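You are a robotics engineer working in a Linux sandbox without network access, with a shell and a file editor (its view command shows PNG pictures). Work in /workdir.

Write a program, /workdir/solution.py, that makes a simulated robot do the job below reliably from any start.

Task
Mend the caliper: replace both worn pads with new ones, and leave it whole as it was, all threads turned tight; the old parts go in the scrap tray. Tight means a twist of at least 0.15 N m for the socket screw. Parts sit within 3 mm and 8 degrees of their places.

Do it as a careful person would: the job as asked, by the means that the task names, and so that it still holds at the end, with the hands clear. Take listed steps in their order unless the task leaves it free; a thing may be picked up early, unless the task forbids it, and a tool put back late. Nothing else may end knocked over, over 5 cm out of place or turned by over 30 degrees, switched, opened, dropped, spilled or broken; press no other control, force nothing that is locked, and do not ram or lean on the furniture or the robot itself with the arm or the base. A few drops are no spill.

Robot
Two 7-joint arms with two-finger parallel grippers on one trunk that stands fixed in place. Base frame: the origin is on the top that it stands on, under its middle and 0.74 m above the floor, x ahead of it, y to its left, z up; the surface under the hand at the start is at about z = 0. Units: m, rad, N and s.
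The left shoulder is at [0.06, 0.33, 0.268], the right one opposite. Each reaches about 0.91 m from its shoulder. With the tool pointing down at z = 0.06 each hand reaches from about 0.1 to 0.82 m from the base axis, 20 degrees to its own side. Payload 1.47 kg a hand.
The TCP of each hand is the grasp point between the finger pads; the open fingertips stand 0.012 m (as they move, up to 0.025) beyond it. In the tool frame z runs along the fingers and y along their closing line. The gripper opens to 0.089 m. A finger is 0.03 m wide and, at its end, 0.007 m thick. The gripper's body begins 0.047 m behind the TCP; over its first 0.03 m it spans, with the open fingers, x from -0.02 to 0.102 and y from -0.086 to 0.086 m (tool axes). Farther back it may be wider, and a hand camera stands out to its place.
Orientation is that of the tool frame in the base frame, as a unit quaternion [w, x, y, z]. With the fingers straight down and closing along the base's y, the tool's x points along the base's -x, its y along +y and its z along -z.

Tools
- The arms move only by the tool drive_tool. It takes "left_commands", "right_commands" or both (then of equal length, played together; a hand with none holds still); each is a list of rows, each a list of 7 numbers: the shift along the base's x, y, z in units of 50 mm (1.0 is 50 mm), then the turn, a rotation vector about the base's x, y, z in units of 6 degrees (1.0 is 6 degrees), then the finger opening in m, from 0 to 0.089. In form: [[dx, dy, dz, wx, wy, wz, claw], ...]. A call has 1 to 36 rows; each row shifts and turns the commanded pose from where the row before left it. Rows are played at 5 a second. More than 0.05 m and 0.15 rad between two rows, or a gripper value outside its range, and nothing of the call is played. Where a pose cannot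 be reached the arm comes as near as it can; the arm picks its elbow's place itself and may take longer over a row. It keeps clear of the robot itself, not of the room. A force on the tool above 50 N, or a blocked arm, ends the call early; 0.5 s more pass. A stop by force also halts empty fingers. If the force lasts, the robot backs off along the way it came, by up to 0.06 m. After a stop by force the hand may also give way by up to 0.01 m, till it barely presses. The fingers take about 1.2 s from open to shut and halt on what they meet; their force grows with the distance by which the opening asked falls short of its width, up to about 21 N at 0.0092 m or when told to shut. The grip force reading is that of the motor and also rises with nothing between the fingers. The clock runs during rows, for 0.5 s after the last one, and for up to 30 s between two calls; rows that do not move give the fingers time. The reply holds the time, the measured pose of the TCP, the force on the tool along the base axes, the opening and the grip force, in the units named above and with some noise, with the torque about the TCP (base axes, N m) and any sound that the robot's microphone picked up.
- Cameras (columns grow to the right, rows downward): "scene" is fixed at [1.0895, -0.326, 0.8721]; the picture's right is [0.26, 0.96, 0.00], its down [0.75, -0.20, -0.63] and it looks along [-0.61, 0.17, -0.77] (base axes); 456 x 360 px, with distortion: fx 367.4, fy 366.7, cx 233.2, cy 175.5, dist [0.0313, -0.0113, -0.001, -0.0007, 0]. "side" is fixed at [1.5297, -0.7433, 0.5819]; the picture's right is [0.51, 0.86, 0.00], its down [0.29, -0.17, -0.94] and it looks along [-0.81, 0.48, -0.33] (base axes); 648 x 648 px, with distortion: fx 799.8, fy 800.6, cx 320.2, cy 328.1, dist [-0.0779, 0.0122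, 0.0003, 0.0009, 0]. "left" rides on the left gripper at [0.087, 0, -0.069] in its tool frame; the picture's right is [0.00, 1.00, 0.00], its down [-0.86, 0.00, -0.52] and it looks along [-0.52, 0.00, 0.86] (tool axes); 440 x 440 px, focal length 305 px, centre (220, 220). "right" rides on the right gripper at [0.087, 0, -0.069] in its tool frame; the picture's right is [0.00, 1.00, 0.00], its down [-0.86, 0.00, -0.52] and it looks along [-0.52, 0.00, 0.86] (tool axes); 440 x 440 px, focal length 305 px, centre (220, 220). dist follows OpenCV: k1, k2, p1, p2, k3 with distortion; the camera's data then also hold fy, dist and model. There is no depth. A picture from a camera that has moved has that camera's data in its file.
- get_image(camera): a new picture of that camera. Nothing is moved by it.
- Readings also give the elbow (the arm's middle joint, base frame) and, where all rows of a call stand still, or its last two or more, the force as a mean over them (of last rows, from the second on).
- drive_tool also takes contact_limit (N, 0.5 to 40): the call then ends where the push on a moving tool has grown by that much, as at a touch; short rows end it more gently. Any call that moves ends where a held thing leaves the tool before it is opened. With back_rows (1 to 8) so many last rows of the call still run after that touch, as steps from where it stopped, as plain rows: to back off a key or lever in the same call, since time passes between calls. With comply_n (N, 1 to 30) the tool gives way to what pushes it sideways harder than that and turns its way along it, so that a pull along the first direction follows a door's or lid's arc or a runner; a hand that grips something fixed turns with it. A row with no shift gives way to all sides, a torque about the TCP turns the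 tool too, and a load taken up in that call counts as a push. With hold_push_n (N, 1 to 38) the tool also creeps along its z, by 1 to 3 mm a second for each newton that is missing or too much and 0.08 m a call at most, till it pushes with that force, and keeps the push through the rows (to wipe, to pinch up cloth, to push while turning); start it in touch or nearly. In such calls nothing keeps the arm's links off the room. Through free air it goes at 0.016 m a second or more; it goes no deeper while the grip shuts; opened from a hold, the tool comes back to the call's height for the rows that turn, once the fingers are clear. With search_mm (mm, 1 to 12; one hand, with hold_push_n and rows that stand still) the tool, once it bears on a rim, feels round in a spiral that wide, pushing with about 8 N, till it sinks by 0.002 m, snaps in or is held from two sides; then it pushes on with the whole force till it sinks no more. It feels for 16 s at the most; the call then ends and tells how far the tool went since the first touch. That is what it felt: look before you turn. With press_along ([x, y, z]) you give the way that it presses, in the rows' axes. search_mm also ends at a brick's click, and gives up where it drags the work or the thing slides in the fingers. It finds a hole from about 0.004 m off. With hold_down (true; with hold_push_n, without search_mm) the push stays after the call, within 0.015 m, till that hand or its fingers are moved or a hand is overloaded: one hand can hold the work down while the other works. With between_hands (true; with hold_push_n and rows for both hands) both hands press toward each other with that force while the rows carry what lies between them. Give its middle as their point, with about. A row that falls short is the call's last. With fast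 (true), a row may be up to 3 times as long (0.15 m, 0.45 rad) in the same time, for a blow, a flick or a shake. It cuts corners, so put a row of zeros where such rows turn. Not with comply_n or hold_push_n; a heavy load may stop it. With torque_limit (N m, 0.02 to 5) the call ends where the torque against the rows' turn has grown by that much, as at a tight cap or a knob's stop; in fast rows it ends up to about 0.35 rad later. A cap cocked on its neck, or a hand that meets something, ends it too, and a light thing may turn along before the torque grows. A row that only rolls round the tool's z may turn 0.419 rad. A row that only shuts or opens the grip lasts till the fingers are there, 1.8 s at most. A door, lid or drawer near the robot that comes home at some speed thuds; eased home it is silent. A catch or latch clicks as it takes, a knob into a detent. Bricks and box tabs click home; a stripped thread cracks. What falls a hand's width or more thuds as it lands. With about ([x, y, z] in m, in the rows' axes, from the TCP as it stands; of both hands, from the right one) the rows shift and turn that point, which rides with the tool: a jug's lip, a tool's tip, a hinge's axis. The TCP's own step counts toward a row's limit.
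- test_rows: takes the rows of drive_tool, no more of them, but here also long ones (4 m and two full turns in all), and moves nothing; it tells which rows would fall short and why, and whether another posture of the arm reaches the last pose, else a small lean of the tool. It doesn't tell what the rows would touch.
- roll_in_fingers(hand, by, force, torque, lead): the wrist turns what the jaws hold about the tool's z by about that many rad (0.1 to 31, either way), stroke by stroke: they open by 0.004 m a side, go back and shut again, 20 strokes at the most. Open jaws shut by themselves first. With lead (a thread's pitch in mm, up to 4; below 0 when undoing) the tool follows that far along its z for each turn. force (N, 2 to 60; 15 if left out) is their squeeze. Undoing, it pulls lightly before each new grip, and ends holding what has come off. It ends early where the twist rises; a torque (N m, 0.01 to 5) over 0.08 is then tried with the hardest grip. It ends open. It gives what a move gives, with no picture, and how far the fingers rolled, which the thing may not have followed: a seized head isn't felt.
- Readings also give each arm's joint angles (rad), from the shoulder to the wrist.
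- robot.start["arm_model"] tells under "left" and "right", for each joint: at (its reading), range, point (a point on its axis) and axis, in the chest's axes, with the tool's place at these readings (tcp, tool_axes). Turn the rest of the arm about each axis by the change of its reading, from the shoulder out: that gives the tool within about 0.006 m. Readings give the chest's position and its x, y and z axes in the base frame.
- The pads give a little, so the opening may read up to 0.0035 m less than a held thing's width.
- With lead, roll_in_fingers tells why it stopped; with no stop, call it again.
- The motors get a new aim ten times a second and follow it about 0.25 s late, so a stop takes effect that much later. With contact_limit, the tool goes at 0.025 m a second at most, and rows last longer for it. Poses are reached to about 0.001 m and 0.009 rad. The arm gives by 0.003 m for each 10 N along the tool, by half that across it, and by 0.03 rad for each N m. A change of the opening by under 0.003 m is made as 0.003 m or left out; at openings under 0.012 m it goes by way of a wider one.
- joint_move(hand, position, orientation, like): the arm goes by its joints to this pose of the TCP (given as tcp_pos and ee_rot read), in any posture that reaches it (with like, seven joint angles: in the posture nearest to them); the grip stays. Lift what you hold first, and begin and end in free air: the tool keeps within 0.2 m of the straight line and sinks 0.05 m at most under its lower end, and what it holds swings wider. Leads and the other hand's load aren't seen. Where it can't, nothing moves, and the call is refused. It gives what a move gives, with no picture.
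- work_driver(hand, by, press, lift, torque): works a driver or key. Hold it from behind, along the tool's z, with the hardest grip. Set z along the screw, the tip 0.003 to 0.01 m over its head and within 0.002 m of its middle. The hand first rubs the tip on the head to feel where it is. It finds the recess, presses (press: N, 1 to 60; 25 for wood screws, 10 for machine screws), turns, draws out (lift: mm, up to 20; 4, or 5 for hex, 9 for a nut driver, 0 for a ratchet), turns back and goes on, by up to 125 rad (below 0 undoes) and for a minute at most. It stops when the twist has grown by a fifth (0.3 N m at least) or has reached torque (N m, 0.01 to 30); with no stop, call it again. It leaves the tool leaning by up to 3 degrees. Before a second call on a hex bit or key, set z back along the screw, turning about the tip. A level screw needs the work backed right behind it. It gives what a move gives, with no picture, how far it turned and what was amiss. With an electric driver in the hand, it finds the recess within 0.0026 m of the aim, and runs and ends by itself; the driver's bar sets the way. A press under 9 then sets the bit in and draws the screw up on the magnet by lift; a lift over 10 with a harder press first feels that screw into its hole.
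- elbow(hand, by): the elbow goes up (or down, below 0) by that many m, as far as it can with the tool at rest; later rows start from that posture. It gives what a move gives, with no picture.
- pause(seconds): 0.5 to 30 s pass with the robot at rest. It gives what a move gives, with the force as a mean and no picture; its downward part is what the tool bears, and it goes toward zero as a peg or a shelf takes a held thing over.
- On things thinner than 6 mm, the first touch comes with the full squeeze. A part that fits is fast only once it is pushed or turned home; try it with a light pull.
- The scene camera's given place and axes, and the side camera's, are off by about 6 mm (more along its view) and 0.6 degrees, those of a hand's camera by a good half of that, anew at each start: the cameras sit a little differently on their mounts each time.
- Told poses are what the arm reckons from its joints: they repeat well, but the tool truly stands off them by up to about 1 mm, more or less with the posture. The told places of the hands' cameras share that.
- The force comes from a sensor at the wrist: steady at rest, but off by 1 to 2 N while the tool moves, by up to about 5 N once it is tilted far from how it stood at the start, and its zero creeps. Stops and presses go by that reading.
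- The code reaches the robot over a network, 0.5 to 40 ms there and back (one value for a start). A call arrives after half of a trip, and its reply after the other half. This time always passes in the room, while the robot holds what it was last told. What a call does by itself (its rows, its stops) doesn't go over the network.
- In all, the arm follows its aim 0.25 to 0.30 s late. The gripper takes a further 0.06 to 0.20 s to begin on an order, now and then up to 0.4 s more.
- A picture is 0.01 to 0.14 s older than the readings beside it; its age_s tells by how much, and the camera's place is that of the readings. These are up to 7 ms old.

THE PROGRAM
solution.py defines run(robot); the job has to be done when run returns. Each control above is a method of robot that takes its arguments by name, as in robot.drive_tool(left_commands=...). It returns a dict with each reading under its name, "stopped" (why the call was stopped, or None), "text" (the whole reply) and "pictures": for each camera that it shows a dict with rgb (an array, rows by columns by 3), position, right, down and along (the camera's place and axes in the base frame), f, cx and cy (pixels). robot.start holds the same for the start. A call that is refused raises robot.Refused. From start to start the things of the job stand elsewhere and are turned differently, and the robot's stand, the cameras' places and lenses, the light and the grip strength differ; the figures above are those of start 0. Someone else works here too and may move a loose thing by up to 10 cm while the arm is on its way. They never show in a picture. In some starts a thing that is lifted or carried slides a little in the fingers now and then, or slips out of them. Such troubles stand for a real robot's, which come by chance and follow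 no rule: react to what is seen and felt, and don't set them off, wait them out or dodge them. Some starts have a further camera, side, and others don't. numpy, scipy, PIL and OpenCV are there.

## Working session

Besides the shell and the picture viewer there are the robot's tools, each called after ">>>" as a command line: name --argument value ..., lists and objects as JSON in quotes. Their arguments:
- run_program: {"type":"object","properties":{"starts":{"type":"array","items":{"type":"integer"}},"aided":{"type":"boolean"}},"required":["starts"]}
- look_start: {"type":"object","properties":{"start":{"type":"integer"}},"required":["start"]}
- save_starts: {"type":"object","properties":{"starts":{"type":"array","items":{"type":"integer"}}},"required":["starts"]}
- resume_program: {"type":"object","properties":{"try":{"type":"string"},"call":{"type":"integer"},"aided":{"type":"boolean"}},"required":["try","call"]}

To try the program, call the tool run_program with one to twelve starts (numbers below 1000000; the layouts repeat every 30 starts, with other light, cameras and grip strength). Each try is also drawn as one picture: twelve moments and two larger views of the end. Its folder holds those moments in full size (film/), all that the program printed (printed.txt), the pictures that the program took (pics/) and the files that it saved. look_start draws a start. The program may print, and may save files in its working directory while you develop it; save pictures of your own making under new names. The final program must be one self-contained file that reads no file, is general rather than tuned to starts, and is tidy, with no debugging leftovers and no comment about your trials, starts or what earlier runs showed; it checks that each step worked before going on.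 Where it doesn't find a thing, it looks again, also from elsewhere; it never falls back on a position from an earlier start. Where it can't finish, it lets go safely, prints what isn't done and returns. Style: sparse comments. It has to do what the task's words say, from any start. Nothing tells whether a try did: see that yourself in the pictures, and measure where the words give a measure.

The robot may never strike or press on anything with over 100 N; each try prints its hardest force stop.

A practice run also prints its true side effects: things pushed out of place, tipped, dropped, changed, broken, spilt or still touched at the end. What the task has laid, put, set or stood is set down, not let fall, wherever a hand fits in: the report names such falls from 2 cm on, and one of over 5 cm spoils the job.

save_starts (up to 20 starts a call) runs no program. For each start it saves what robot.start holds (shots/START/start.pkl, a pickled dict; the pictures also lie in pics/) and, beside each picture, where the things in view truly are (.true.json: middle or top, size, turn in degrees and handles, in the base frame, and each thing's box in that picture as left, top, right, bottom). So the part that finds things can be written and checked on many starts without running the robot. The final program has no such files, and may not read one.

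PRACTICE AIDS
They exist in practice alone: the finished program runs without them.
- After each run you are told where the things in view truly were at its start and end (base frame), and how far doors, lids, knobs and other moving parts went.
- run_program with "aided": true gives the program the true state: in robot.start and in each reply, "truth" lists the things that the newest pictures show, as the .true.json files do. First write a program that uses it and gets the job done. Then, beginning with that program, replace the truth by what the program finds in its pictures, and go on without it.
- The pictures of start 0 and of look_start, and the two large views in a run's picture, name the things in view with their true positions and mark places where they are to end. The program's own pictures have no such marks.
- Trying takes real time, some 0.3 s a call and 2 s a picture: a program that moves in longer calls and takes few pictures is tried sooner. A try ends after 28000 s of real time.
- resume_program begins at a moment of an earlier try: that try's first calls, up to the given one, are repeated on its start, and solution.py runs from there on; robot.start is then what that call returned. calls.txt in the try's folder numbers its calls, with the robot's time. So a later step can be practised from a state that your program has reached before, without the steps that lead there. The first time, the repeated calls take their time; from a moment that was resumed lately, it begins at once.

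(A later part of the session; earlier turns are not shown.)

```bash
cd /workdir && python3 build.py e4.py && cat src/20_shapes.py src/30_vision.py | head -c 29800
```

```text
1988 lines

# ---------------------------------------------------------------- shapes (mm)

def line(a, b, count, aside=0.0):
    """Points on a straight edge, each with the edge's direction and how far aside it shows, from wherever it is seen."""
    a, b = np.array(a, float), np.array(b, float)
    along = (b - a) / norm(b - a)
    return np.c_[np.linspace(a + 1.2 * along, b - 1.2 * along, count), np.tile(np.r_[along, aside], (count, 1))]


def rod(bottom, top, radius, count):
    return np.vstack([line((0, 0, bottom), (0, 0, top), count, aside) for aside in (-radius, radius)])


def outline(corners, counts):
    return np.vstack([line(a, b, n) for a, b, n in zip(corners, corners[1:], counts) if n])


def frame(x, y, z, nx, ny):
    return outline([(-x, -y, z), (x, -y, z), (x, y, z), (-x, y, z), (-x, -y, z)], (nx, ny, nx, ny))


def ring(x, y, z, radius, count=16):
    c, s = np.cos(np.arange(count) * 2 * np.pi / count), np.sin(np.arange(count) * 2 * np.pi / count)
    return np.c_[x + radius * c, y + radius * s, z + 0 * c, -s, c, 0 * c, 0 * c]


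def mirrored(axes, *edges):
    edges = np.vstack(edges)
    for axis in axes:
        edges = np.vstack([edges, edges * (1 - 2 * (np.arange(7) % 3 == 'xy'.index(axis)))])
    return edges


def twinned(axes, *blocks):
    blocks = list(blocks)
    for k in (2 * 'xy'.index(axis) for axis in axes):
        blocks += [b[:k] + (-b[k + 1], -b[k]) + b[k + 2:] for b in blocks if b[k] != -b[k + 1]]
    return blocks


# bounds of hue (degrees), saturation and brightness against the bench's
TINTS = {
    'red': ((-8, 10), (0.42, 2), (0.15, 9)),
    'orange': ((13, 26), (0.55, 2), (0.5, 9)),
    'yellow': ((38, 56), (0.45, 2), (0.6, 9)),
    'wood': ((25, 37), (0.3, 0.65), (0.3, 9)),
    'brown': ((11, 25), (0.42, 0.75), (0.15, 1.05)),
    'blue': ((212, 240), (0.35, 2), (0.12, 9)),
    'slate': ((195, 235), (0.08, 0.4), (0.15, 0.8)),
    'black': ((-99, 399), (-1, 0.3), (-1, 0.62)),
    'white': ((-99, 399), (-1, 0.14), (1.1, 9)),
}
TINT = {name: k for k, name in enumerate(TINTS)}


class Shape:
    """Boxes for clearance and hiding, sharp edges for fitting and coloured dots for searching."""

    def __init__(self, blocks, edges, pitch=8.0):
        self.boxes = [box(*b[:6]) for b in blocks]
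        self.edges = np.vstack(edges) * [MM, MM, MM, 1, 1, 1, MM]
        self.corners = np.vstack([at(B, CORNERS * half) for B, half in self.boxes])
        self.middle = (self.corners.min(0) + self.corners.max(0)) / 2
        dots = [np.zeros((0, 4))]
        for b in (b for b in blocks if len(b) > 6):
            lo, hi = np.array(b[0:6:2], float), np.array(b[1:6:2], float)
            counts = np.maximum(np.round((hi - lo) / pitch), 1).astype(int)
            grid = [l + (h - l) * (np.arange(n) + 0.5) / n for l, h, n in zip(lo, hi, counts)]
            for axis, bound in itertools.product(range(3), (lo, hi)):
                face = grid[:axis] + [[bound[axis]]] + grid[axis + 1:]
                dots.append(list(itertools.product(*face, [TINT[b[6]]])))
        dots = np.vstack(dots)
        self.dots, self.tints = dots[:, :3] * MM, dots[:, 3].astype(int)

    def joined(self, other, T):
        """This shape with another one standing at T in it."""
        both = copy.copy(self)
        both.boxes = self.boxes + placed(T, other.boxes)
        moved = np.c_[at(T, other.edges[:, :3]), other.edges[:, 3:6] @ T[:3, :3].T, other.edges[:, 6]]
        both.edges = np.vstack([self.edges, moved])
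        both.dots, both.tints = np.vstack([self.dots, at(T, other.dots)]), np.r_[self.tints, other.tints]
        return both

    def resting(self, T):
        """The pose, turned like T, in which it touches the bench with its middle over the origin."""
        T = pose(R=T[:3, :3]) @ pose(-self.middle)
        return raised(T, -at(T, self.corners)[:, 2].min())

    def lying(self, angle):
        """The resting pose in which it is tipped by that many degrees about its longer level axis."""
        return self.resting(spin((X, Y)[np.ptp(self.corners[:, :2], axis=0).argmax()] * rad(angle)))


def pad_shape(tint, lining):
    """Origin under the middle of the back plate; the lining faces +y."""
    plate = outline([(0, 2.5, 68), (15, 2.5, 68), (15, 2.5, 52), (52, 2.5, 52), (52, 2.5, 0), (0, 2.5, 0)],
                    (5, 4, 10, 12, 10))
    return Shape(
        [(-52, 52, -2.5, 2.5, 0, 52, tint), (-15, 15, -2.5, 2.5, 52, 68, tint), (-42, 42, 2.5, lining, 3, 49)],
        [mirrored('xy', plate),
         mirrored('x', outline([(1, lining, 49), (42.2, lining, 49), (42.2, lining, 3), (1, lining, 3)], (8, 6, 4)))], 5.0)


# x runs along the pads and y along the bar; the origin is on the bench
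CALIPER = Shape(
    twinned('xy', (-127, 127, -80, 80, 0, 6, 'slate'), (-96, 96, -58, 58, 6, 36, 'slate'),
            (-81, 81, 30, 49, 30, 84.5, 'red'), (55, 81, -30, 30, 30, 84.5, 'red'),
            (20, 52, 49, 68, 42, 74, 'red'), (-17, 17, 45, 76, 45, 108.8, 'red'),
            (14, 17, 45, 76, 108.8, 114.6), (-17, 17, 73, 76, 108.8, 114.6),
            (43.2, 54.6, -20.3, 20.3, 40, 85.3), (-43, 43, -9, 9, 30, 72), (66, 76, 33, 43, 84, 100)),
    [mirrored('x', outline([(43.2, -20.3, 85.3), (54.6, -20.3, 85.3), (54.6, 20.3, 85.3), (43.2, 20.3, 85.3),
                            (43.2, -20.3, 85.3)], (5, 14, 5, 14)), line((81.7, -36, 84.1), (81.7, 36, 84.1), 16)),
     mirrored('xy', line((20, 49.5, 84.1), (68, 49.5, 84.1), 10), line((17, 46, 114.6), (17, 74, 114.6), 10)),
     mirrored('y', line((-50, 29.7, 85.1), (50, 29.7, 85.1), 20), line((-13, 76, 114.6), (13, 76, 114.6), 10),
              ring(0, 58, 108.8, 4.7))], 14.0)
BAR = Shape(
    twinned('y', (-12, 12, -71, 71, 0, 11.3, 'black'), (-12, 12, -32, 32, 11.3, 19.5, 'black'),
            (-12, 12, 32, 37, 11.3, 15.4)),
    [mirrored('xy', outline([(0, 32.1, 19.5), (12, 32.1, 19.5), (12, 0, 19.5)], (4, 10)),
              outline([(0, 42, 11.3), (12, 42, 11.3), (12, 71, 11.3), (0, 71, 11.3)], (4, 8, 4)),
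              outline([(12, 0, 0), (12, 71, 0), (0, 71, 0)], (12, 4)))])
SCREW = Shape(
    [(-4.6, 4.6, -4.6, 4.6, 0, 8), (-1, 1, -6.4, 6.4, 0, 8), (-2.8, 2.8, -2.8, 2.8, -20, 0)],
    [ring(0, 0, 8, 6.4, 20), ring(0, 0, 0, 6.4, 12), rod(0, 8, 6.4, 3), rod(-20, 0, 3.9, 8)])
SPRING = Shape(
    twinned('x', (-17.6, 17.6, -5.2, 5.2, 0, 18), (17.6, 40, -6.6, 6.6, -0.4, 1.2)),
    [frame(17.6, 5.25, 18, 10, 4), mirrored('y', line((-17, 5.25, 0), (17, 5.25, 0), 6)),
     mirrored('xy', outline([(17.6, 5.25, 18), (17.6, 5.25, 1.2), (17.6, 6.6, 1.2), (40.1, 6.6, 1.2), (40.1, 0, 1.2)],
                            (5, 0, 7, 3)))])
WORN_PAD, NEW_PAD = pad_shape('brown', 7.5), pad_shape('blue', 13.8)
# origin at the tip; the handle lies along x
KEY = Shape(
    [(-34.5, 34.5, -5, 5, 79, 90), (-31, 31, -8.8, 8.8, 79, 90, 'yellow'), (-31, 31, -5, 5, 75, 95, 'yellow'),
     (-2.6, 2.6, -2.6, 2.6, 0, 75)],
    [frame(31.3, 5.05, 95, 18, 6), rod(1, 60, 3.25, 14),
     mirrored('y', line((-31, 9, 90.4), (31, 9, 90.4), 16), line((-31, 9, 78.7), (31, 9, 78.7), 10),
              line((-31, 5, 74.6), (31, 5, 74.6), 10), line((-2.3, 1.95, 0), (2.3, 1.95, 0), 12)),
     mirrored('x', line((35, -5, 90.4), (35, 5, 90.4), 6), line((35, -5, 78.7), (35, 5, 78.7), 6),
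              line((1.95, -2.3, 0), (1.95, 2.3, 0), 12))], 6.0)
HOLDER = Shape(
    [(-65.8, 65.8, -24.9, 24.9, 0, 35.8, 'wood')],
    [frame(65.9, 25, 35.8, 20, 10), frame(65.9, 25, 0, 12, 6),
     ring(-35, 0, 35.8, 5.1, 12), ring(11.4, 0, 35.8, 5.4, 12), ring(47.2, 0, 35.8, 5.4, 12)], 12.0)
RACK = Shape(
    twinned('xy', (-66, 66, 34.7, 48, 0, 25.8, 'wood'), (-66, 66, -14.7, 14.7, 0, 25.8, 'wood'),
            (54.3, 66, 14.7, 34.7, 0, 25.8, 'wood'), (-66, 66, -48, 48, 0, 5.8)),
    [frame(66.1, 48.1, 25.8, 20, 16), frame(66.1, 48.1, 0, 12, 10),
     mirrored('y', frame(54.3, 10, 25.8, 14, 5) + [0, 24.7, 0, 0, 0, 0, 0])], 12.0)
TRAY = Shape(
    twinned('xy', (-85, 85, -85, 85, 0, 4, 'orange'), (-85, 85, 80, 85, 4, 30, 'orange'),
            (80, 85, -80, 80, 4, 30, 'orange')),
    [frame(85, 85, 30, 20, 20), frame(85, 85, 0, 12, 12)], 22.0)
BOARD = Shape(
    [(-210, 210, 0, 4, 0, 302), (-190, -115, 0, 0, 158, 178, 'red'), (-75, 25, 0, 0, 25, 52, 'red'),
     (72, 88, 0, 0, 25, 95, 'red'), (165, 180, 0, 0, 25, 95, 'red'), (30, 200, 0, 0, 275, 295, 'white'),
     (-200, 200, 0, 0, 132, 148, 'white'), (42, 66, 0, 0, 10, 120, 'white'), (186, 206, 0, 0, 10, 120, 'white')],
    [outline([(-210, 0, 0), (210, 0, 0), (210, 0, 302), (-210, 0, 302), (-210, 0, 0)], (30, 24, 30, 24))], 14.0)
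LEAFLET = Shape([(-210, 210, -92, 96, 0, 2), (-3, 3, -20, 80, 0, 120)],
                [line((-210, -92, 0), (210, -92, 0), 2)]).joined(
    BOARD, pose((0, -0.096, 0.003), turn(X * -0.524)))

BAR_SEAT = pose((0, 0, 0.109))
SCREWS_IN_BAR = [pose((0, s * 0.058, 0.011)) for s in (-1, 1)]
SCREW_SEATS = [raised(BAR_SEAT @ T, 0.0075) for T in SCREWS_IN_BAR]
LOOSE_HEADS = [box(*b) for b in twinned('y', (-8, 8, 50, 66, 11, 30))]
SPRING_SEATS = [pose((0, s * 0.0241, 0.09)) for s in (-1, 1)]
PAD_SEATS = [flat(0, -0.0243, 0, 0.038), flat(0, 0.0243, np.pi, 0.038)]
NEW_PAD_SEATS = [T @ pose(Y * -0.4 * MM) for T in PAD_SEATS]
PADS_IN_RACK = [pose((0, s * 0.0247 - 0.00625, 0.0058), turn(X * -0.075)) for s in (-1, 1)]
KEY_IN_HOLDER = flat(-0.035, 0, np.pi / 2, 0.006)

# ---------------------------------------------------------------- pictures

def camera_pose(picture):
    u, _, vt = np.linalg.svd(np.c_[picture['right'], picture['down'], picture['along']])
    return pose(picture['position'], u @ vt)


class View:
    """One picture with its camera's pose and the boxes of the hand that may hide things in it."""

    def __init__(self, picture, mount=np.eye(4), blinds=()):
        self.rgb = np.asarray(picture['rgb'])[..., :3]
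        self.told = camera_pose(picture)
        self.camera = self.told @ mount
        self.focal = float(picture['f']), float(picture.get('fy', picture['f']))
        self.centre = float(picture['cx']) - 0.5, float(picture['cy']) - 0.5
        self.dist = [float(k) for k in picture.get('dist', (0, 0))[:2]]
        self.size = np.array(self.rgb.shape[1::-1])
        self.blinds = list(blinds)
        self.tone = cv2.GaussianBlur(np.sqrt(self.rgb.astype(np.float32) / 255 + 0.02), (0, 0), 0.7)

    def pixels(self, x, y, z):
        """Columns and rows of points given in the camera's frame."""
        z = np.maximum(z, 1e-3)
        x, y = np.clip(x / z, -1.5, 1.5), np.clip(y / z, -1.5, 1.5)
        if any(self.dist):
            r2 = x * x + y * y
            bulge = 1 + r2 * (self.dist[0] + self.dist[1] * r2)
            x, y = x * bulge, y * bulge
        return x * self.focal[0] + self.centre[0], y * self.focal[1] + self.centre[1]

    def project(self, points, camera=None):
        return np.transpose(self.pixels(*at(inv(self.camera if camera is None else camera), points).T))

    def inside(self, uv, rim=3):
        return ((uv > rim) & (uv < self.size - 1 - rim)).all(-1)

    def read(self, maps, layers, points, shifts):
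        """For each shift of the points, the values of their layers there and which of them are in the picture."""
        to_camera, (width, height) = inv(self.camera), self.size.tolist()
        u, v = self.pixels(*(np.float32(at(to_camera, points).T[:, None])
                             + np.float32(to_camera[:3, :3] @ shifts.T)[..., None]))
        inside = (u > 1) & (u < width - 2) & (v > 1) & (v < height - 2)
        cells = ((v + 0.5).astype(np.int32) + np.int32(layers * height)) * width + (u + 0.5).astype(np.int32)
        return maps.take(cells, mode='clip'), inside

    @cached_property
    def tint_maps(self):
        """For each tint, how well each pixel suits it, from 0 to 255."""
        rgb = cv2.GaussianBlur(self.rgb.astype(np.float32), (0, 0), 0.8) + 2
        plain = (rgb.max(2) < 1.35 * rgb.min(2)) & (rgb.mean(2) > 60)
        rgb = rgb / np.median(rgb[plain] if plain.any() else rgb.reshape(-1, 3), axis=0)
        hue, *rest = cv2.split(cv2.cvtColor(rgb.astype(np.float32), cv2.COLOR_RGB2HSV))
        planes = [(hue + 60) % 360 - 60] + rest
        return np.array([np.uint8(255 * np.prod([np.clip(np.minimum(plane - lo, hi - plane) / blur + 0.5, 0, 1)
                                                 for plane, (lo, hi), blur in zip(planes, bounds, (6, 0.1, 0.15))], 0))
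                         for bounds in TINTS.values()])

    @cached_property
    def edge_maps(self):
        """For eight directions, the distance in eighths of a pixel to an edge that runs across it."""
        gx, gy = (cv2.Sobel(self.tone, -1, *d, scale=1 / 8) for d in ((1, 0), (0, 1)))
        xx, xy, yy = (gx * gx).sum(2), (gx * gy).sum(2), (gy * gy).sum(2)
        strength, angle = np.sqrt(xx + yy), 0.5 * np.arctan2(2 * xy, xx - yy)
        v, u = np.indices(strength.shape, np.float32)
        sides = [cv2.remap(strength, u + s * np.cos(angle), v + s * np.sin(angle), cv2.INTER_LINEAR) for s in (-1, 1)]
        crest = (strength >= np.maximum(*sides)) & (strength > 0.014)
        edges = [crest & (np.abs(np.cos(angle - k * np.pi / 8)) > np.cos(0.3)) for k in range(8)]
        return np.array([np.uint8(np.minimum(cv2.distanceTransform(np.uint8(~edge), cv2.DIST_L2, 3), 31) * 8 + 0.5)
                         for edge in edges])

    def without(self, boxes):
        """This view with all clues wiped out where the boxes show."""
        mask, view = np.zeros(self.rgb.shape[:2], np.uint8), copy.copy(self)
        for B, half in boxes:
            cv2.fillConvexPoly(mask, cv2.convexHull(np.int32(self.project(at(B, CORNERS * half)))), 255)
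        view.tint_maps, view.edge_maps = self.tint_maps & ~mask, self.edge_maps | mask
        return view

    def edges_of(self, shape, T, others):
        """The shape's edge points that show, with their pixels and the normals there."""
        points, ways = at(T, shape.edges[:, :3]), shape.edges[:, 3:6] @ T[:3, :3].T
        sides = np.cross(ways, points - self.camera[:3, 3])
        points = points + sides * shape.edges[:, 6:] / (norm(sides, axis=1, keepdims=True) + 1e-9)
        shows = ~hidden(self.camera[:3, 3], points, placed(T, shape.boxes) + others + self.blinds)
        uv = self.project(points[shows])
        along = self.project(points[shows] + ways[shows] * MM) - uv
        normals = along[:, ::-1] * [-1, 1] / (norm(along, axis=1, keepdims=True) + 1e-9)
        return points[shows], uv, normals

    def edge_offsets(self, uv, normals, radius):
        """How far along each normal the likeliest edge lies, and a weight for it."""
        steps = np.arange(-radius - 1, radius + 1.01, 0.25)
        probe = (uv[:, None] + normals[:, None] * steps[:, None]).astype(np.float32)
        tone = cv2.remap(self.tone, probe[..., 0], probe[..., 1], cv2.INTER_CUBIC)
        rise, steps = norm(tone[:, 4:] - tone[:, :-4], axis=2), steps[3:-3]
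        before, mid, after = rise[:, :-2], rise[:, 1:-1], rise[:, 2:]
        merit = (mid >= before) * (mid > after) * np.minimum(mid, 0.12) * np.exp(-0.85 * (steps / radius) ** 2)
        best = np.arange(len(uv)), merit.argmax(1)
        fine = 0.125 * (before - after)[best] / np.minimum((before - 2 * mid + after)[best], -1e-9)
        found = (merit[best] > 0) & (mid[best] > 0.015) & self.inside(uv)
        return steps[best[1]] + np.clip(fine, -0.25, 0.25), found * np.minimum(mid[best] / 0.06, 1)


def grid(a, b, span, step):
    """Shifts on a square lattice in the plane of the directions a and b."""
    ticks = np.arange(-round(span / step), round(span / step) + 1) * step
    return (ticks[:, None, None] * a + ticks[:, None] * b).reshape(-1, 3)


def thinned(count, most):
    return np.linspace(0, count - 1, min(count, most)).astype(int)


def scan(shape, poses, shifts, views, others=(), blur=2 * MM, colours=True):
    """The best of the poses, each tried with each shift, by edges and colours; with its score from 0 to 1."""
    best, middle, colours = (-1, poses[0]), poses[0][:3, 3], colours and len(shape.dots) > 0
    views = [view for view in views if view.inside(view.project(middle), -250)]
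    for T in poses:
        total, count = np.zeros((2, 2, len(shifts)))
        for view in views:
            points, _, normals = view.edges_of(shape, T, list(others))
            layers = np.round(np.arctan2(normals[:, 1], normals[:, 0]) / (np.pi / 8)).astype(int) % 8
            reach = np.clip(blur * view.focal[0] / norm(middle - view.camera[:3, 3]), 1, 8)
            clues = [(view.edge_maps, layers, points, np.exp(-0.5 * (np.arange(256) / 8 / reach) ** 2))]
            if colours:
                dots = at(T, shape.dots)
                shows = ~hidden(view.camera[:3, 3], dots, placed(T, shape.boxes) + list(others) + view.blinds)
                clues.append((view.tint_maps, shape.tints[shows], dots[shows], np.arange(256) / 255))
            for k, (maps, layers, points, worth) in enumerate(clues):
                some = thinned(len(points), 120)
                values, inside = view.read(maps, layers[some], points[some], shifts)
                total[k] += (np.float32(worth).take(values) * inside).sum(1)
                count[k] += inside.sum(1)
        scores = (total / (count + 12))[:1 + colours].mean(0)
        if scores.max() > best[0]:
            best = scores.max(), pose(T[:3, 3] + shifts[scores.argmax()], T[:3, :3])
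    return best


def refine(shape, T, views, spread, others=(), axes=None, radii=(4, 3, 2.5, 2, 1.5, 1.5)):
    """Fits the edges. The pose may move by about spread (3 shifts, 3 turns) in the frame axes.

    Gives the pose and the share of the edge points that lie on an edge."""
    axes = flat(*T[:2, 3], yaw_of(T), T[2, 3]) if axes is None else axes
    start, twist, share = T, np.zeros(6), 0.0
    for radius in radii:
        A, b, hits = [np.diag(1 / np.asarray(spread))], [-twist / spread], []
        for view in views:
            points, uv, normals = view.edges_of(shape, T, list(others))
            if not view.inside(uv).any():
                continue
            offsets, weights = view.edge_offsets(uv, normals, radius)
            hits += list(((np.abs(offsets) < 0.9) & (weights > 0.3))[view.inside(uv)])
            ways = [np.tile(w, (len(uv), 1)) for w in axes[:3, :3].T]
            ways += [np.cross(w, points - axes[:3, 3]) for w in ways]
            slopes = np.array([((view.project(points + w * 1e-5) - uv) * normals).sum(1) / 1e-5 for w in ways]).T
            weights = np.sqrt(weights / (1 + (offsets / (0.35 * radius)) ** 2)) / 0.7
            A.append(slopes * weights[:, None])
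            b.append(offsets * weights)
        twist = twist + np.linalg.lstsq(np.vstack(A), np.concatenate(b), rcond=None)[0]
        T = axes @ nudged(np.eye(4), twist) @ inv(axes) @ start
        share = sum(hits) / (len(hits) + 5)
    return T, share


def spread_of(x, y, z, rx, ry, rz):
    """A spread from mm and degrees."""
    return np.r_[np.array([x, y, z]) * MM, rad([rx, ry, rz])]


STANDING = spread_of(5, 5, 0.4, 0.15, 0.15, 4)


def yawed(T, angles):
    return [nudged(T, np.r_[0, 0, 0, 0, 0, a]) for a in rad(angles)]


def search(shape, poses, views, span, others=()):
    """Finds a thing that stands on the bench within span of one of the poses."""
    _, T = scan(shape, poses, grid(X, Y, span, 6 * MM), views, others, 4 * MM)
    return scan(shape, yawed(T, np.arange(-8, 9, 2)), grid(X, Y, 7.5 * MM, 1.5 * MM), views, others, 1.2 * MM)


def sight(shape, T, view, spread, others):
    """Fits a shape near the pose T. Gives the pose and the share of its edges that match."""
    fit = partial(refine, shape, views=[view], spread=spread, others=others, radii=(3, 2.5, 2, 1.5, 1.5))
    poses = yawed(T, np.degrees(spread[5]) * np.array([0, -1, -0.5, 0.5, 1]))
    shifts = grid(X, Y, 2 * spread[0], spread[0] / 3)
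    found = [fit(scan(shape, poses, shifts, [view], others, spread[0] / 3, colours)[1]) for colours in (True, False)]
    kept, moved = fit(T), max(found, key=lambda pair: pair[1])
    return moved if moved[1] > kept[1] + 0.05 else kept


def climb(shape, T, views, others):
    """Fits a shape that may lie any way, from a rough pose. Gives the pose and the share of its edges that match."""
    cube = np.array(list(itertools.product(range(-2, 3), repeat=3)))
    for step in np.array([4, 4, 3, 3, 2, 2, 1.5, 1]) * MM:
        middle = pose(at(T, shape.middle))
        turns = [middle @ spin(way * step * 55) @ inv(middle) @ T for way in np.vstack([0 * X, X, Y, Z, -X, -Y, -Z])]
        _, T = scan(shape, turns, cube * step, views, others, step * 0.8)
    return refine(shape, T, views, spread_of(2, 2, 2, 3, 3, 3), others, pose(at(T, shape.middle)))


def likely_spots(views, tint, height, width, centre, radius):
    """The places on the bench, within radius of centre, where most of a colour shows at that height."""
    x, y = np.meshgrid(*(np.arange(-radius, radius, 0.01) + c for c in centre[:2]))
    total, seen = np.zeros(x.shape), np.full(x.shape, 0.5)
    for view in views:
        values, inside = view.read(view.tint_maps, TINT[tint], np.c_[x.flat, y.flat, 0 * x.ravel()], Z[None] * height)
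        total, seen = total + (values * inside).reshape(x.shape), seen + inside.reshape(x.shape)
    heat, spots = cv2.GaussianBlur(total / seen, (0, 0), width / 0.03), []
    heat[np.hypot(x - centre[0], y - centre[1]) > radius] = -1
    for _ in range(5):
        k = heat.argmax()
        spots.append((x.flat[k], y.flat[k]))
        heat[np.hypot(x - x.flat[k], y - y.flat[k]) < max(0.6 * width, 0.05)] = -1
    return spots


def mount_from(shape, T, views):
    """The hand camera's true pose against its told one, and the pose of the shape, from several views."""
    points = shape.edges[::4, :3]
    targets = []
    for view in views:
        _, own = search(shape, yawed(T, (-10, 0, 10)), [view], 24 * MM)
        own, share = refine(shape, own, [view], spread_of(4, 4, 6, 1, 1, 2), axes=own @ pose(Z * 0.1),
                            radii=(5, 4, 3, 3, 2, 2, 1.5, 1.5))
        if share > 0.5:
            targets.append((view, view.project(at(own, points))))
    if len(targets) < 3:
        return None
    spread = np.r_[spread_of(4, 4, 5, 0.6, 0.6, 0.6), spread_of(30, 30, 0.3, 0.05, 0.05, 20)]

    def misses(x):
        mount, stand = nudged(np.eye(4), (x * spread)[:6]), nudged(T, (x * spread)[6:])
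        return np.concatenate([x] + [0.2 * (view.project(at(stand, points), view.told @ mount) - uv).ravel()
                                     for view, uv in targets])

    x = least_squares(misses, np.zeros(12), loss='soft_l1').x
    if np.sqrt(np.mean(misses(x)[12:] ** 2)) / 0.2 > 1.2:
        return None
    return nudged(np.eye(4), (x * spread)[:6]), nudged(T, (x * spread)[6:])
```

>>> run_program --starts '[187,188,189,190,191,192,193,194,195,196,197,198]'

```text
start 187: the program ran to its end; ended at 928 s after 488 calls; force stops 0; side effects: none; picture: runs/061_start187/film.png
truly, at the start (base frame, m): new brake pad middle [0.341, -0.011, 0.04], turned 66.0 degrees; pad spring middle [0.512, 0.195, 0.099], turned 45.0 degrees; new brake pad middle [0.297, 0.008, 0.04], turned 66.0 degrees; pad spring middle [0.478, 0.229, 0.099], turned 45.0 degrees; retaining bar middle [0.495, 0.212, 0.119], turned 45.0 degrees; socket screw middle [0.536, 0.171, 0.114], turned 45.0 degrees; socket screw middle [0.454, 0.253, 0.114], turned 45.0 degrees; worn pad middle [0.511, 0.196, 0.072], turned 45.0 degrees; worn pad middle [0.479, 0.228, 0.072], turned -135.0 degrees; scrap tray top [0.625, 0.466, 0.004], turned 74.0 degrees; leaflet middle [0.31, 0.565, 0.133], turned 59.0 degrees; brake caliper middle [0.495, 0.212, 0.072], turned 45.0 degrees; pad holder middle [0.321, -0.002, 0.013], turned 66.0 degrees; scrap tray middle [0.625, 0.466, 0.015], turned 74.0 degrees; hex key middle [0.094, 0.114, 0.054], turned 117.0 degrees; key holder middle [0.125, 0.13, 0.018], turned 27.0 degrees
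truly, at the end (base frame, m): new brake pad middle [0.508, 0.198, 0.072], turned 45.0 degrees; pad spring middle [0.511, 0.195, 0.099], turned 45.0 degrees; new brake pad middle [0.481, 0.226, 0.072], turned -135.0 degrees; pad spring middle [0.478, 0.228, 0.099], turned 44.0 degrees; retaining bar middle [0.495, 0.212, 0.119], turned 45.0 degrees; socket screw middle [0.536, 0.171, 0.114], turned 175.0 degrees; socket screw middle [0.454, 0.253, 0.114], turned 170.0 degrees; worn pad middle [0.615, 0.431, 0.009], turned -16.0 degrees; worn pad middle [0.636, 0.505, 0.009], turned -16.0 degrees; scrap tray top [0.625, 0.466, 0.004], turned 74.0 degrees; hex key middle [0.094, 0.113, 0.054], turned 117.0 degrees; key holder middle [0.125, 0.13, 0.018], turned 27.0 degrees; pad holder middle [0.32, -0.002, 0.013], turned 66.0 degrees
ALL DONE

start 188: the program ran to its end; ended at 935 s after 501 calls; force stops 0; side effects: none; picture: runs/061_start188/film.png
truly, at the start (base frame, m): new brake pad middle [0.806, -0.334, 0.04], turned 167.0 degrees; pad spring middle [0.583, -0.124, 0.099], turned 135.0 degrees; new brake pad middle [0.795, -0.382, 0.04], turned 167.0 degrees; pad spring middle [0.549, -0.158, 0.099], turned 135.0 degrees; retaining bar middle [0.566, -0.141, 0.119], turned 135.0 degrees; socket screw middle [0.607, -0.1, 0.114], turned 135.0 degrees; socket screw middle [0.525, -0.182, 0.114], turned 135.0 degrees; worn pad middle [0.582, -0.125, 0.072], turned 135.0 degrees; worn pad middle [0.55, -0.157, 0.072], turned -45.0 degrees; scrap tray top [0.344, -0.03, 0.004], turned 170.0 degrees; leaflet middle [0.393, -0.462, 0.133], turned 141.0 degrees; brake caliper middle [0.566, -0.141, 0.072], turned 135.0 degrees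; hex key middle [0.637, -0.441, 0.054], turned -123.0 degrees; scrap tray middle [0.344, -0.03, 0.015], turned 170.0 degrees; key holder middle [0.608, -0.422, 0.018], turned 147.0 degrees
truly, at the end (base frame, m): new brake pad middle [0.58, -0.128, 0.072], turned 135.0 degrees; pad spring middle [0.584, -0.125, 0.099], turned 135.0 degrees; new brake pad middle [0.552, -0.155, 0.072], turned -45.0 degrees; pad spring middle [0.549, -0.158, 0.099], turned 135.0 degrees; retaining bar middle [0.566, -0.141, 0.119], turned 135.0 degrees; socket screw middle [0.607, -0.1, 0.114], turned -26.0 degrees; socket screw middle [0.525, -0.182, 0.114], turned -92.0 degrees; worn pad middle [0.307, -0.023, 0.009], turned -100.0 degrees; worn pad middle [0.373, -0.035, 0.009], turned 80.0 degrees; scrap tray top [0.344, -0.03, 0.004], turned 170.0 degrees; hex key middle [0.637, -0.441, 0.054], turned -123.0 degrees; key holder middle [0.608, -0.422, 0.018], turned 147.0 degrees; leaflet middle [0.393, -0.462, 0.133], turned 141.0 degrees; pad holder middle [0.8, -0.357, 0.013], turned 167.0 degrees; brake caliper middle [0.566, -0.141, 0.072], turned 135.0 degrees
ALL DONE

start 189: the program ran to its end; ended at 897 s after 476 calls; force stops 0; side effects: none; picture: runs/061_start189/film.png
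truly, at the start (base frame, m): new brake pad middle [0.714, -0.298, 0.04], turned 144.0 degrees; pad spring middle [0.583, -0.124, 0.099], turned 135.0 degrees; new brake pad middle [0.685, -0.338, 0.04], turned 144.0 degrees; pad spring middle [0.549, -0.158, 0.099], turned 135.0 degrees; retaining bar middle [0.566, -0.141, 0.119], turned 135.0 degrees; socket screw middle [0.607, -0.1, 0.114], turned 135.0 degrees; socket screw middle [0.525, -0.182, 0.114], turned 135.0 degrees; worn pad middle [0.582, -0.125, 0.072], turned 135.0 degrees; worn pad middle [0.55, -0.157, 0.072], turned -45.0 degrees; scrap tray top [0.33, 0.045, 0.004], turned 142.0 degrees; leaflet middle [0.358, -0.438, 0.133], turned 143.0 degrees; scrap tray middle [0.33, 0.045, 0.015], turned 142.0 degrees; brake caliper middle [0.566, -0.141, 0.072], turned 135.0 degrees; hex key middle [0.666, -0.438, 0.054], turned -125.0 degrees; key holder middle [0.637, -0.418, 0.018], turned 145.0 degrees; pad holder middle [0.701, -0.316, 0.013], turned 144.0 degrees
truly, at the end (base frame, m): new brake pad middle [0.579, -0.127, 0.072], turned 135.0 degrees; pad spring middle [0.583, -0.124, 0.099], turned 135.0 degrees; new brake pad middle [0.552, -0.155, 0.072], turned -45.0 degrees; pad spring middle [0.55, -0.158, 0.099], turned 135.0 degrees; retaining bar middle [0.566, -0.141, 0.119], turned 135.0 degrees; socket screw middle [0.607, -0.1, 0.114], turned -149.0 degrees; socket screw middle [0.525, -0.182, 0.114], turned -151.0 degrees; worn pad middle [0.296, 0.072, 0.009], turned -127.0 degrees; worn pad middle [0.35, 0.03, 0.009], turned 52.0 degrees; scrap tray top [0.33, 0.045, 0.004], turned 142.0 degrees; hex key middle [0.666, -0.439, 0.054], turned -125.0 degrees; key holder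 middle [0.637, -0.418, 0.018], turned 145.0 degrees; pad holder middle [0.7, -0.317, 0.013], turned 144.0 degrees; leaflet middle [0.358, -0.438, 0.133], turned 143.0 degrees; brake caliper middle [0.566, -0.141, 0.072], turned 135.0 degrees
ALL DONE

start 190: the program ran to its end; ended at 872 s after 467 calls; force stops 0; side effects: none; picture: runs/061_start190/film.png
truly, at the start (base frame, m): new brake pad middle [0.804, -0.301, 0.04], turned 147.0 degrees; pad spring middle [0.583, -0.124, 0.099], turned 135.0 degrees; new brake pad middle [0.778, -0.342, 0.04], turned 147.0 degrees; pad spring middle [0.549, -0.158, 0.099], turned 135.0 degrees; retaining bar middle [0.566, -0.141, 0.119], turned 135.0 degrees; socket screw middle [0.607, -0.1, 0.114], turned 135.0 degrees; socket screw middle [0.525, -0.182, 0.114], turned 135.0 degrees; worn pad middle [0.582, -0.125, 0.072], turned 135.0 degrees; worn pad middle [0.55, -0.157, 0.072], turned -45.0 degrees; scrap tray top [0.246, 0.06, 0.004], turned 128.0 degrees; leaflet middle [0.363, -0.47, 0.133], turned 147.0 degrees; scrap tray middle [0.246, 0.06, 0.015], turned 128.0 degrees; brake caliper middle [0.566, -0.141, 0.072], turned 135.0 degrees
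truly, at the end (base frame, m): new brake pad middle [0.58, -0.128, 0.072], turned 135.0 degrees; pad spring middle [0.582, -0.124, 0.099], turned 135.0 degrees; new brake pad middle [0.553, -0.155, 0.072], turned -45.0 degrees; pad spring middle [0.55, -0.158, 0.099], turned 135.0 degrees; retaining bar middle [0.566, -0.141, 0.119], turned 135.0 degrees; socket screw middle [0.607, -0.1, 0.114], turned -85.0 degrees; socket screw middle [0.525, -0.182, 0.114], turned -53.0 degrees; worn pad middle [0.266, 0.035, 0.009], turned -142.0 degrees; worn pad middle [0.221, 0.092, 0.009], turned 38.0 degrees; scrap tray top [0.246, 0.06, 0.004], turned 128.0 degrees; hex key middle [0.733, -0.49, 0.054], turned -109.0 degrees; key holder middle [0.699, -0.479, 0.018], turned 161.0 degrees; pad holder middle [0.792, -0.32, 0.013], turned 147.0 degrees; leaflet middle [0.363, -0.47, 0.133], turned 147.0 degrees; brake caliper middle [0.566, -0.141, 0.072], turned 135.0 degrees
ALL DONE

start 191: the program ran to its end; ended at 1414 s after 697 calls; force stops 0; side effects: none; picture: runs/061_start191/film.png
truly, at the start (base frame, m): new brake pad middle [0.791, -0.253, 0.04], turned 135.0 degrees; pad spring middle [0.583, -0.124, 0.099], turned 135.0 degrees; new brake pad middle [0.756, -0.287, 0.04], turned 135.0 degrees; pad spring middle [0.549, -0.158, 0.099], turned 135.0 degrees; retaining bar middle [0.566, -0.141, 0.119], turned 135.0 degrees; socket screw middle [0.607, -0.1, 0.114], turned 135.0 degrees; socket screw middle [0.525, -0.182, 0.114], turned 135.0 degrees; worn pad middle [0.582, -0.125, 0.072], turned 135.0 degrees; worn pad middle [0.55, -0.157, 0.072], turned -45.0 degrees; scrap tray top [0.248, 0.05, 0.004], turned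 102.0 degrees; leaflet middle [0.362, -0.462, 0.133], turned 126.0 degrees; hex key middle [0.702, -0.408, 0.054], turned -105.0 degrees; scrap tray middle [0.248, 0.05, 0.015], turned 102.0 degrees; key holder middle [0.669, -0.399, 0.018], turned 165.0 degrees; brake caliper middle [0.566, -0.141, 0.072], turned 135.0 degrees
truly, at the end (base frame, m): new brake pad middle [0.58, -0.128, 0.072], turned 135.0 degrees; pad spring middle [0.467, -0.282, 0.009], turned 105.0 degrees; new brake pad middle [0.646, -0.354, 0.008], turned 87.0 degrees; pad spring middle [0.386, -0.201, 0.009], turned 105.0 degrees; retaining bar middle [0.346, -0.101, 0.01], turned 135.0 degrees; socket screw middle [0.387, -0.06, 0.014], turned 52.0 degrees; socket screw middle [0.305, -0.142, 0.014], turned 168.0 degrees; worn pad middle [0.278, 0.057, 0.009], turned -78.0 degrees; worn pad middle [0.206, 0.041, 0.009], turned 102.0 degrees; scrap tray top [0.248, 0.05, 0.004], turned 102.0 degrees; brake caliper middle [0.566, -0.141, 0.072], turned 135.0 degrees; pad holder middle [0.774, -0.269, 0.013], turned 135.0 degrees; hex key middle [0.706, -0.43, 0.054], turned -109.0 degrees; key holder middle [0.673, -0.439, 0.018], turned -169.0 degrees
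[279 545s] TROUBLE there is no room to set the spring 1 down as it is held
[307 596s] TROUBLE the worn pad 1 has slipped out of the fingers
[390 740s] TROUBLE the new pad 2 has slipped out of the fingers
[452 877s] TROUBLE the new pad 2 is lost
ile "solution.py", line 1541, in recover
    self.restore(part)
    ~~~~~~~~~~~~^^^^^^
  File "solution.py", line 1528, in restore
    self.hunt(part)
    ~~~~~~~~~^^^^^^
  File "solution.py", line 1510, in hunt
    raise Trouble(f'the {part.name} is lost')
<run_path>.Trouble: the new pad 2 is lost

start 192: the program ran to its end; ended at 964 s after 514 calls; force stops 0; side effects: none; picture: runs/061_start192/film.png
truly, at the start (base frame, m): new brake pad middle [0.772, -0.414, 0.04], turned 118.0 degrees; pad spring middle [0.512, -0.195, 0.099], turned 135.0 degrees; new brake pad middle [0.729, -0.438, 0.04], turned 118.0 degrees; pad spring middle [0.478, -0.229, 0.099], turned 135.0 degrees; retaining bar middle [0.495, -0.212, 0.119], turned 135.0 degrees; socket screw middle [0.536, -0.171, 0.114], turned 135.0 degrees; socket screw middle [0.454, -0.253, 0.114], turned 135.0 degrees; worn pad middle [0.511, -0.196, 0.072], turned 135.0 degrees; worn pad middle [0.479, -0.228, 0.072], turned -45.0 degrees; scrap tray top [0.166, -0.051, 0.004], turned 138.0 degrees; leaflet middle [0.353, -0.497, 0.133], turned 135.0 degrees; brake caliper middle [0.495, -0.212, 0.072], turned 135.0 degrees; hex key middle [0.607, -0.529, 0.054], turned -165.0 degrees; scrap tray middle [0.166, -0.051, 0.015], turned 138.0 degrees; key holder middle [0.598, -0.495, 0.018], turned 105.0 degrees
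truly, at the end (base frame, m): new brake pad middle [0.508, -0.198, 0.072], turned 135.0 degrees; pad spring middle [0.511, -0.195, 0.099], turned 135.0 degrees; new brake pad middle [0.481, -0.225, 0.072], turned -45.0 degrees; pad spring middle [0.478, -0.228, 0.099], turned 134.0 degrees; retaining bar middle [0.495, -0.211, 0.119], turned 135.0 degrees; socket screw middle [0.536, -0.171, 0.114], turned 52.0 degrees; socket screw middle [0.453, -0.253, 0.114], turned 13.0 degrees; worn pad middle [0.191, -0.074, 0.009], turned -131.0 degrees; worn pad middle [0.132, -0.02, 0.009], turned 48.0 degrees; scrap tray top [0.166, -0.051, 0.004], turned 138.0 degrees; hex key middle [0.607, -0.53, 0.054], turned -166.0 degrees; key holder middle [0.598, -0.497, 0.018], turned 104.0 degrees; pad holder middle [0.751, -0.425, 0.013], turned 118.0 degrees; leaflet middle [0.353, -0.497, 0.133], turned 135.0 degrees; brake caliper middle [0.495, -0.212, 0.072], turned 135.0 degrees
ALL DONE

start 193: the program ran to its end; ended at 881 s after 462 calls; force stops 0; side effects: none; picture: runs/061_start193/film.png
truly, at the start (base frame, m): new brake pad middle [0.462, 0.578, 0.04], turned -105.0 degrees; pad spring middle [0.266, 0.441, 0.099], turned -135.0 degrees; new brake pad middle [0.51, 0.566, 0.04], turned -105.0 degrees; pad spring middle [0.3, 0.407, 0.099], turned -135.0 degrees; retaining bar middle [0.283, 0.424, 0.119], turned -135.0 degrees; socket screw middle [0.242, 0.465, 0.114], turned -135.0 degrees; socket screw middle [0.324, 0.383, 0.114], turned -135.0 degrees; worn pad middle [0.267, 0.44, 0.072], turned -135.0 degrees; worn pad middle [0.299, 0.408, 0.072], turned 45.0 degrees; scrap tray top [0.156, 0.123, 0.004], turned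 -143.0 degrees; leaflet middle [0.59, 0.193, 0.133], turned -127.0 degrees; scrap tray middle [0.156, 0.123, 0.015], turned -143.0 degrees
truly, at the end (base frame, m): new brake pad middle [0.27, 0.438, 0.072], turned -135.0 degrees; pad spring middle [0.267, 0.441, 0.099], turned -135.0 degrees; new brake pad middle [0.297, 0.411, 0.072], turned 45.0 degrees; pad spring middle [0.3, 0.408, 0.099], turned -135.0 degrees; retaining bar middle [0.284, 0.424, 0.119], turned -135.0 degrees; socket screw middle [0.242, 0.465, 0.114], turned 65.0 degrees; socket screw middle [0.324, 0.383, 0.114], turned 105.0 degrees; worn pad middle [0.121, 0.096, 0.009], turned 126.0 degrees; worn pad middle [0.182, 0.141, 0.009], turned -53.0 degrees; scrap tray top [0.156, 0.123, 0.004], turned -143.0 degrees; hex key middle [0.651, 0.562, 0.054], turned -43.0 degrees; key holder middle [0.627, 0.536, 0.018], turned -133.0 degrees; pad holder middle [0.484, 0.573, 0.013], turned -105.0 degrees; leaflet middle [0.59, 0.193, 0.133], turned -127.0 degrees; brake caliper middle [0.283, 0.424, 0.072], turned -135.0 degrees
ALL DONE

start 194: the program ran to its end; ended at 1474 s after 683 calls; force stops 0; side effects: none; picture: runs/061_start194/film.png
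truly, at the start (base frame, m): new brake pad middle [0.748, -0.471, 0.04], turned 83.0 degrees; pad spring middle [0.724, -0.2, 0.099], turned 90.0 degrees; new brake pad middle [0.699, -0.465, 0.04], turned 83.0 degrees; pad spring middle [0.676, -0.2, 0.099], turned 90.0 degrees; retaining bar middle [0.7, -0.2, 0.119], turned 90.0 degrees; socket screw middle [0.758, -0.2, 0.114], turned 90.0 degrees; socket screw middle [0.642, -0.2, 0.114], turned 90.0 degrees; worn pad middle [0.722, -0.2, 0.072], turned 90.0 degrees; worn pad middle [0.678, -0.2, 0.072], turned -90.0 degrees; scrap tray top [0.673, 0.07, 0.004], turned 83.0 degrees; leaflet middle [0.42, -0.195, 0.133], turned 90.0 degrees; hex key middle [0.582, -0.506, 0.054], turned -166.0 degrees
truly, at the end (base frame, m): new brake pad middle [0.719, -0.2, 0.072], turned 90.0 degrees; pad spring middle [0.724, -0.2, 0.099], turned 90.0 degrees; new brake pad middle [0.681, -0.2, 0.072], turned -90.0 degrees; pad spring middle [0.676, -0.199, 0.099], turned 90.0 degrees; retaining bar middle [0.701, -0.201, 0.119], turned 90.0 degrees; socket screw middle [0.758, -0.2, 0.114], turned 122.0 degrees; socket screw middle [0.642, -0.2, 0.114], turned -59.0 degrees; worn pad middle [0.677, 0.109, 0.009], turned 174.0 degrees; worn pad middle [0.67, 0.043, 0.009], turned -6.0 degrees; scrap tray top [0.673, 0.07, 0.004], turned 83.0 degrees; hex key middle [0.579, -0.505, 0.054], turned -166.0 degrees; key holder middle [0.572, -0.471, 0.018], turned 103.0 degrees; pad holder middle [0.724, -0.468, 0.013], turned 83.0 degrees; brake caliper middle [0.7, -0.2, 0.072], turned 90.0 degrees; leaflet middle [0.42, -0.195, 0.133], turned 90.0 degrees
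ALL DONE

start 195: the program ran to its end; ended at 861 s after 462 calls; force stops 0; side effects: none; picture: runs/061_start195/film.png
truly, at the start (base frame, m): new brake pad middle [0.466, -0.072, 0.04], turned 39.0 degrees; pad spring middle [0.583, 0.125, 0.099], turned 45.0 degrees; new brake pad middle [0.436, -0.034, 0.04], turned 39.0 degrees; pad spring middle [0.549, 0.159, 0.099], turned 45.0 degrees; retaining bar middle [0.566, 0.142, 0.119], turned 45.0 degrees; socket screw middle [0.607, 0.101, 0.114], turned 45.0 degrees; socket screw middle [0.525, 0.183, 0.114], turned 45.0 degrees; worn pad middle [0.581, 0.126, 0.072], turned 45.0 degrees; worn pad middle [0.55, 0.157, 0.072], turned -135.0 degrees; scrap tray top [0.782, 0.37, 0.004], turned 22.0 degrees; leaflet middle [0.411, 0.437, 0.133], turned 27.0 degrees; hex key middle [0.257, 0.056, 0.054], turned 156.0 degrees; brake caliper middle [0.566, 0.142, 0.072], turned 45.0 degrees; key holder middle [0.271, 0.088, 0.018], turned 66.0 degrees; pad holder middle [0.452, -0.054, 0.013], turned 39.0 degrees; scrap tray middle [0.782, 0.37, 0.015], turned 22.0 degrees
truly, at the end (base frame, m): new brake pad middle [0.579, 0.128, 0.072], turned 45.0 degrees; pad spring middle [0.583, 0.125, 0.099], turned 45.0 degrees; new brake pad middle [0.552, 0.155, 0.072], turned -135.0 degrees; pad spring middle [0.549, 0.158, 0.099], turned 45.0 degrees; retaining bar middle [0.566, 0.141, 0.119], turned 45.0 degrees; socket screw middle [0.607, 0.1, 0.114], turned 168.0 degrees; socket screw middle [0.525, 0.183, 0.114], turned -130.0 degrees; worn pad middle [0.797, 0.335, 0.009], turned 22.0 degrees; worn pad middle [0.77, 0.397, 0.009], turned -157.0 degrees; scrap tray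 top [0.782, 0.37, 0.004], turned 22.0 degrees; hex key middle [0.259, 0.057, 0.054], turned 156.0 degrees; key holder middle [0.271, 0.088, 0.018], turned 66.0 degrees; pad holder middle [0.451, -0.053, 0.013], turned 39.0 degrees; brake caliper middle [0.566, 0.142, 0.072], turned 45.0 degrees; leaflet middle [0.41, 0.439, 0.133], turned 28.0 degrees
ALL DONE

start 196: the program ran to its end; ended at 899 s after 477 calls; force stops 0; side effects: none; picture: runs/061_start196/film.png
truly, at the start (base frame, m): new brake pad middle [0.275, -0.014, 0.04], turned 42.0 degrees; pad spring middle [0.512, 0.195, 0.099], turned 45.0 degrees; new brake pad middle [0.242, 0.022, 0.04], turned 42.0 degrees; pad spring middle [0.478, 0.229, 0.099], turned 45.0 degrees; retaining bar middle [0.495, 0.212, 0.119], turned 45.0 degrees; socket screw middle [0.536, 0.171, 0.114], turned 45.0 degrees; socket screw middle [0.454, 0.253, 0.114], turned 45.0 degrees; worn pad middle [0.511, 0.196, 0.072], turned 45.0 degrees; worn pad middle [0.479, 0.228, 0.072], turned -135.0 degrees; scrap tray top [0.635, 0.504, 0.004], turned 79.0 degrees; leaflet middle [0.305, 0.529, 0.133], turned 40.0 degrees; brake caliper middle [0.495, 0.212, 0.072], turned 45.0 degrees; hex key middle [0.186, 0.172, 0.054], turned 171.0 degrees; pad holder middle [0.26, 0.003, 0.013], turned 42.0 degrees; scrap tray middle [0.635, 0.504, 0.015], turned 79.0 degrees; key holder middle [0.191, 0.207, 0.018], turned 81.0 degrees
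truly, at the end (base frame, m): new brake pad middle [0.509, 0.199, 0.072], turned 45.0 degrees; pad spring middle [0.512, 0.195, 0.099], turned 45.0 degrees; new brake pad middle [0.482, 0.226, 0.072], turned -135.0 degrees; pad spring middle [0.479, 0.228, 0.099], turned 45.0 degrees; retaining bar middle [0.495, 0.213, 0.119], turned 45.0 degrees; socket screw middle [0.537, 0.171, 0.114], turned -129.0 degrees; socket screw middle [0.454, 0.253, 0.114], turned -121.0 degrees; worn pad middle [0.629, 0.475, 0.009], turned 168.0 degrees; worn pad middle [0.644, 0.546, 0.009], turned -12.0 degrees; scrap tray top [0.635, 0.504, 0.004], turned 79.0 degrees; hex key middle [0.185, 0.172, 0.054], turned 170.0 degrees; key holder middle [0.191, 0.207, 0.018], turned 80.0 degrees; pad holder middle [0.259, 0.004, 0.013], turned 42.0 degrees; brake caliper middle [0.495, 0.212, 0.072], turned 45.0 degrees; leaflet middle [0.305, 0.529, 0.133], turned 40.0 degrees
ALL DONE

start 197: the program ran to its end; ended at 1528 s after 864 calls; force stops 0; side effects: none; picture: runs/061_start197/film.png
truly, at the start (base frame, m): new brake pad middle [0.261, -0.02, 0.04], turned 32.0 degrees; pad spring middle [0.512, 0.195, 0.099], turned 45.0 degrees; new brake pad middle [0.235, 0.022, 0.04], turned 32.0 degrees; pad spring middle [0.478, 0.229, 0.099], turned 45.0 degrees; retaining bar middle [0.495, 0.212, 0.119], turned 45.0 degrees; socket screw middle [0.536, 0.171, 0.114], turned 45.0 degrees; socket screw middle [0.454, 0.253, 0.114], turned 45.0 degrees; worn pad middle [0.511, 0.196, 0.072], turned 45.0 degrees; worn pad middle [0.479, 0.228, 0.072], turned -135.0 degrees; scrap tray top [0.604, 0.467, 0.004], turned 46.0 degrees; leaflet middle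 [0.311, 0.539, 0.133], turned 60.0 degrees; brake caliper middle [0.495, 0.212, 0.072], turned 45.0 degrees; hex key middle [0.146, 0.091, 0.054], turned 136.0 degrees; scrap tray middle [0.604, 0.467, 0.015], turned 46.0 degrees; pad holder middle [0.249, 0.0, 0.013], turned 32.0 degrees; key holder middle [0.17, 0.116, 0.018], turned 46.0 degrees
truly, at the end (base frame, m): new brake pad middle [0.509, 0.199, 0.072], turned 45.0 degrees; pad spring middle [0.512, 0.196, 0.099], turned 45.0 degrees; new brake pad middle [0.482, 0.226, 0.072], turned -135.0 degrees; pad spring middle [0.479, 0.229, 0.099], turned 45.0 degrees; retaining bar middle [0.496, 0.213, 0.119], turned 45.0 degrees; socket screw middle [0.536, 0.171, 0.114], turned 53.0 degrees; socket screw middle [0.454, 0.253, 0.114], turned -123.0 degrees; worn pad middle [0.578, 0.493, 0.009], turned -134.0 degrees; worn pad middle [0.634, 0.44, 0.009], turned -133.0 degrees; scrap tray top [0.604, 0.467, 0.004], turned 46.0 degrees; hex key middle [0.142, 0.096, 0.054], turned 133.0 degrees; key holder middle [0.168, 0.12, 0.018], turned 42.0 degrees; pad holder middle [0.249, 0.0, 0.013], turned 32.0 degrees; brake caliper middle [0.495, 0.212, 0.072], turned 45.0 degrees
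[82 142s] TROUBLE the key has slipped out of the fingers
[314 492s] TROUBLE the key is not back in its holder
ALL DONE

start 198: the program ran to its end; ended at 1195 s after 628 calls; force stops 0; side effects: none; picture: runs/061_start198/film.png
truly, at the start (base frame, m): new brake pad middle [0.778, -0.368, 0.04], turned 122.0 degrees; pad spring middle [0.512, -0.195, 0.099], turned 135.0 degrees; new brake pad middle [0.737, -0.394, 0.04], turned 122.0 degrees; pad spring middle [0.478, -0.229, 0.099], turned 135.0 degrees; retaining bar middle [0.495, -0.212, 0.119], turned 135.0 degrees; socket screw middle [0.536, -0.171, 0.114], turned 135.0 degrees; socket screw middle [0.454, -0.253, 0.114], turned 135.0 degrees; worn pad middle [0.511, -0.196, 0.072], turned 135.0 degrees; worn pad middle [0.479, -0.228, 0.072], turned -45.0 degrees; scrap tray top [0.227, -0.066, 0.004], turned 164.0 degrees; leaflet middle [0.299, -0.537, 0.133], turned 121.0 degrees; brake caliper middle [0.495, -0.212, 0.072], turned 135.0 degrees; scrap tray middle [0.227, -0.066, 0.015], turned 164.0 degrees; hex key middle [0.712, -0.56, 0.054], turned -113.0 degrees
truly, at the end (base frame, m): new brake pad middle [0.509, -0.198, 0.072], turned 135.0 degrees; pad spring middle [0.512, -0.195, 0.099], turned 136.0 degrees; new brake pad middle [0.482, -0.226, 0.072], turned -45.0 degrees; pad spring middle [0.48, -0.229, 0.099], turned 135.0 degrees; retaining bar middle [0.495, -0.212, 0.119], turned 135.0 degrees; socket screw middle [0.536, -0.171, 0.114], turned 71.0 degrees; socket screw middle [0.454, -0.253, 0.114], turned -102.0 degrees; worn pad middle [0.265, -0.077, 0.009], turned 73.0 degrees; worn pad middle [0.189, -0.056, 0.009], turned 72.0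 degrees; scrap tray top [0.227, -0.066, 0.004], turned 164.0 degrees; hex key middle [0.713, -0.557, 0.054], turned -112.0 degrees; key holder middle [0.681, -0.544, 0.018], turned 158.0 degrees; pad holder middle [0.758, -0.38, 0.013], turned 122.0 degrees; leaflet middle [0.299, -0.537, 0.133], turned 121.0 degrees; brake caliper middle [0.495, -0.212, 0.072], turned 135.0 degrees
ALL DONE
```

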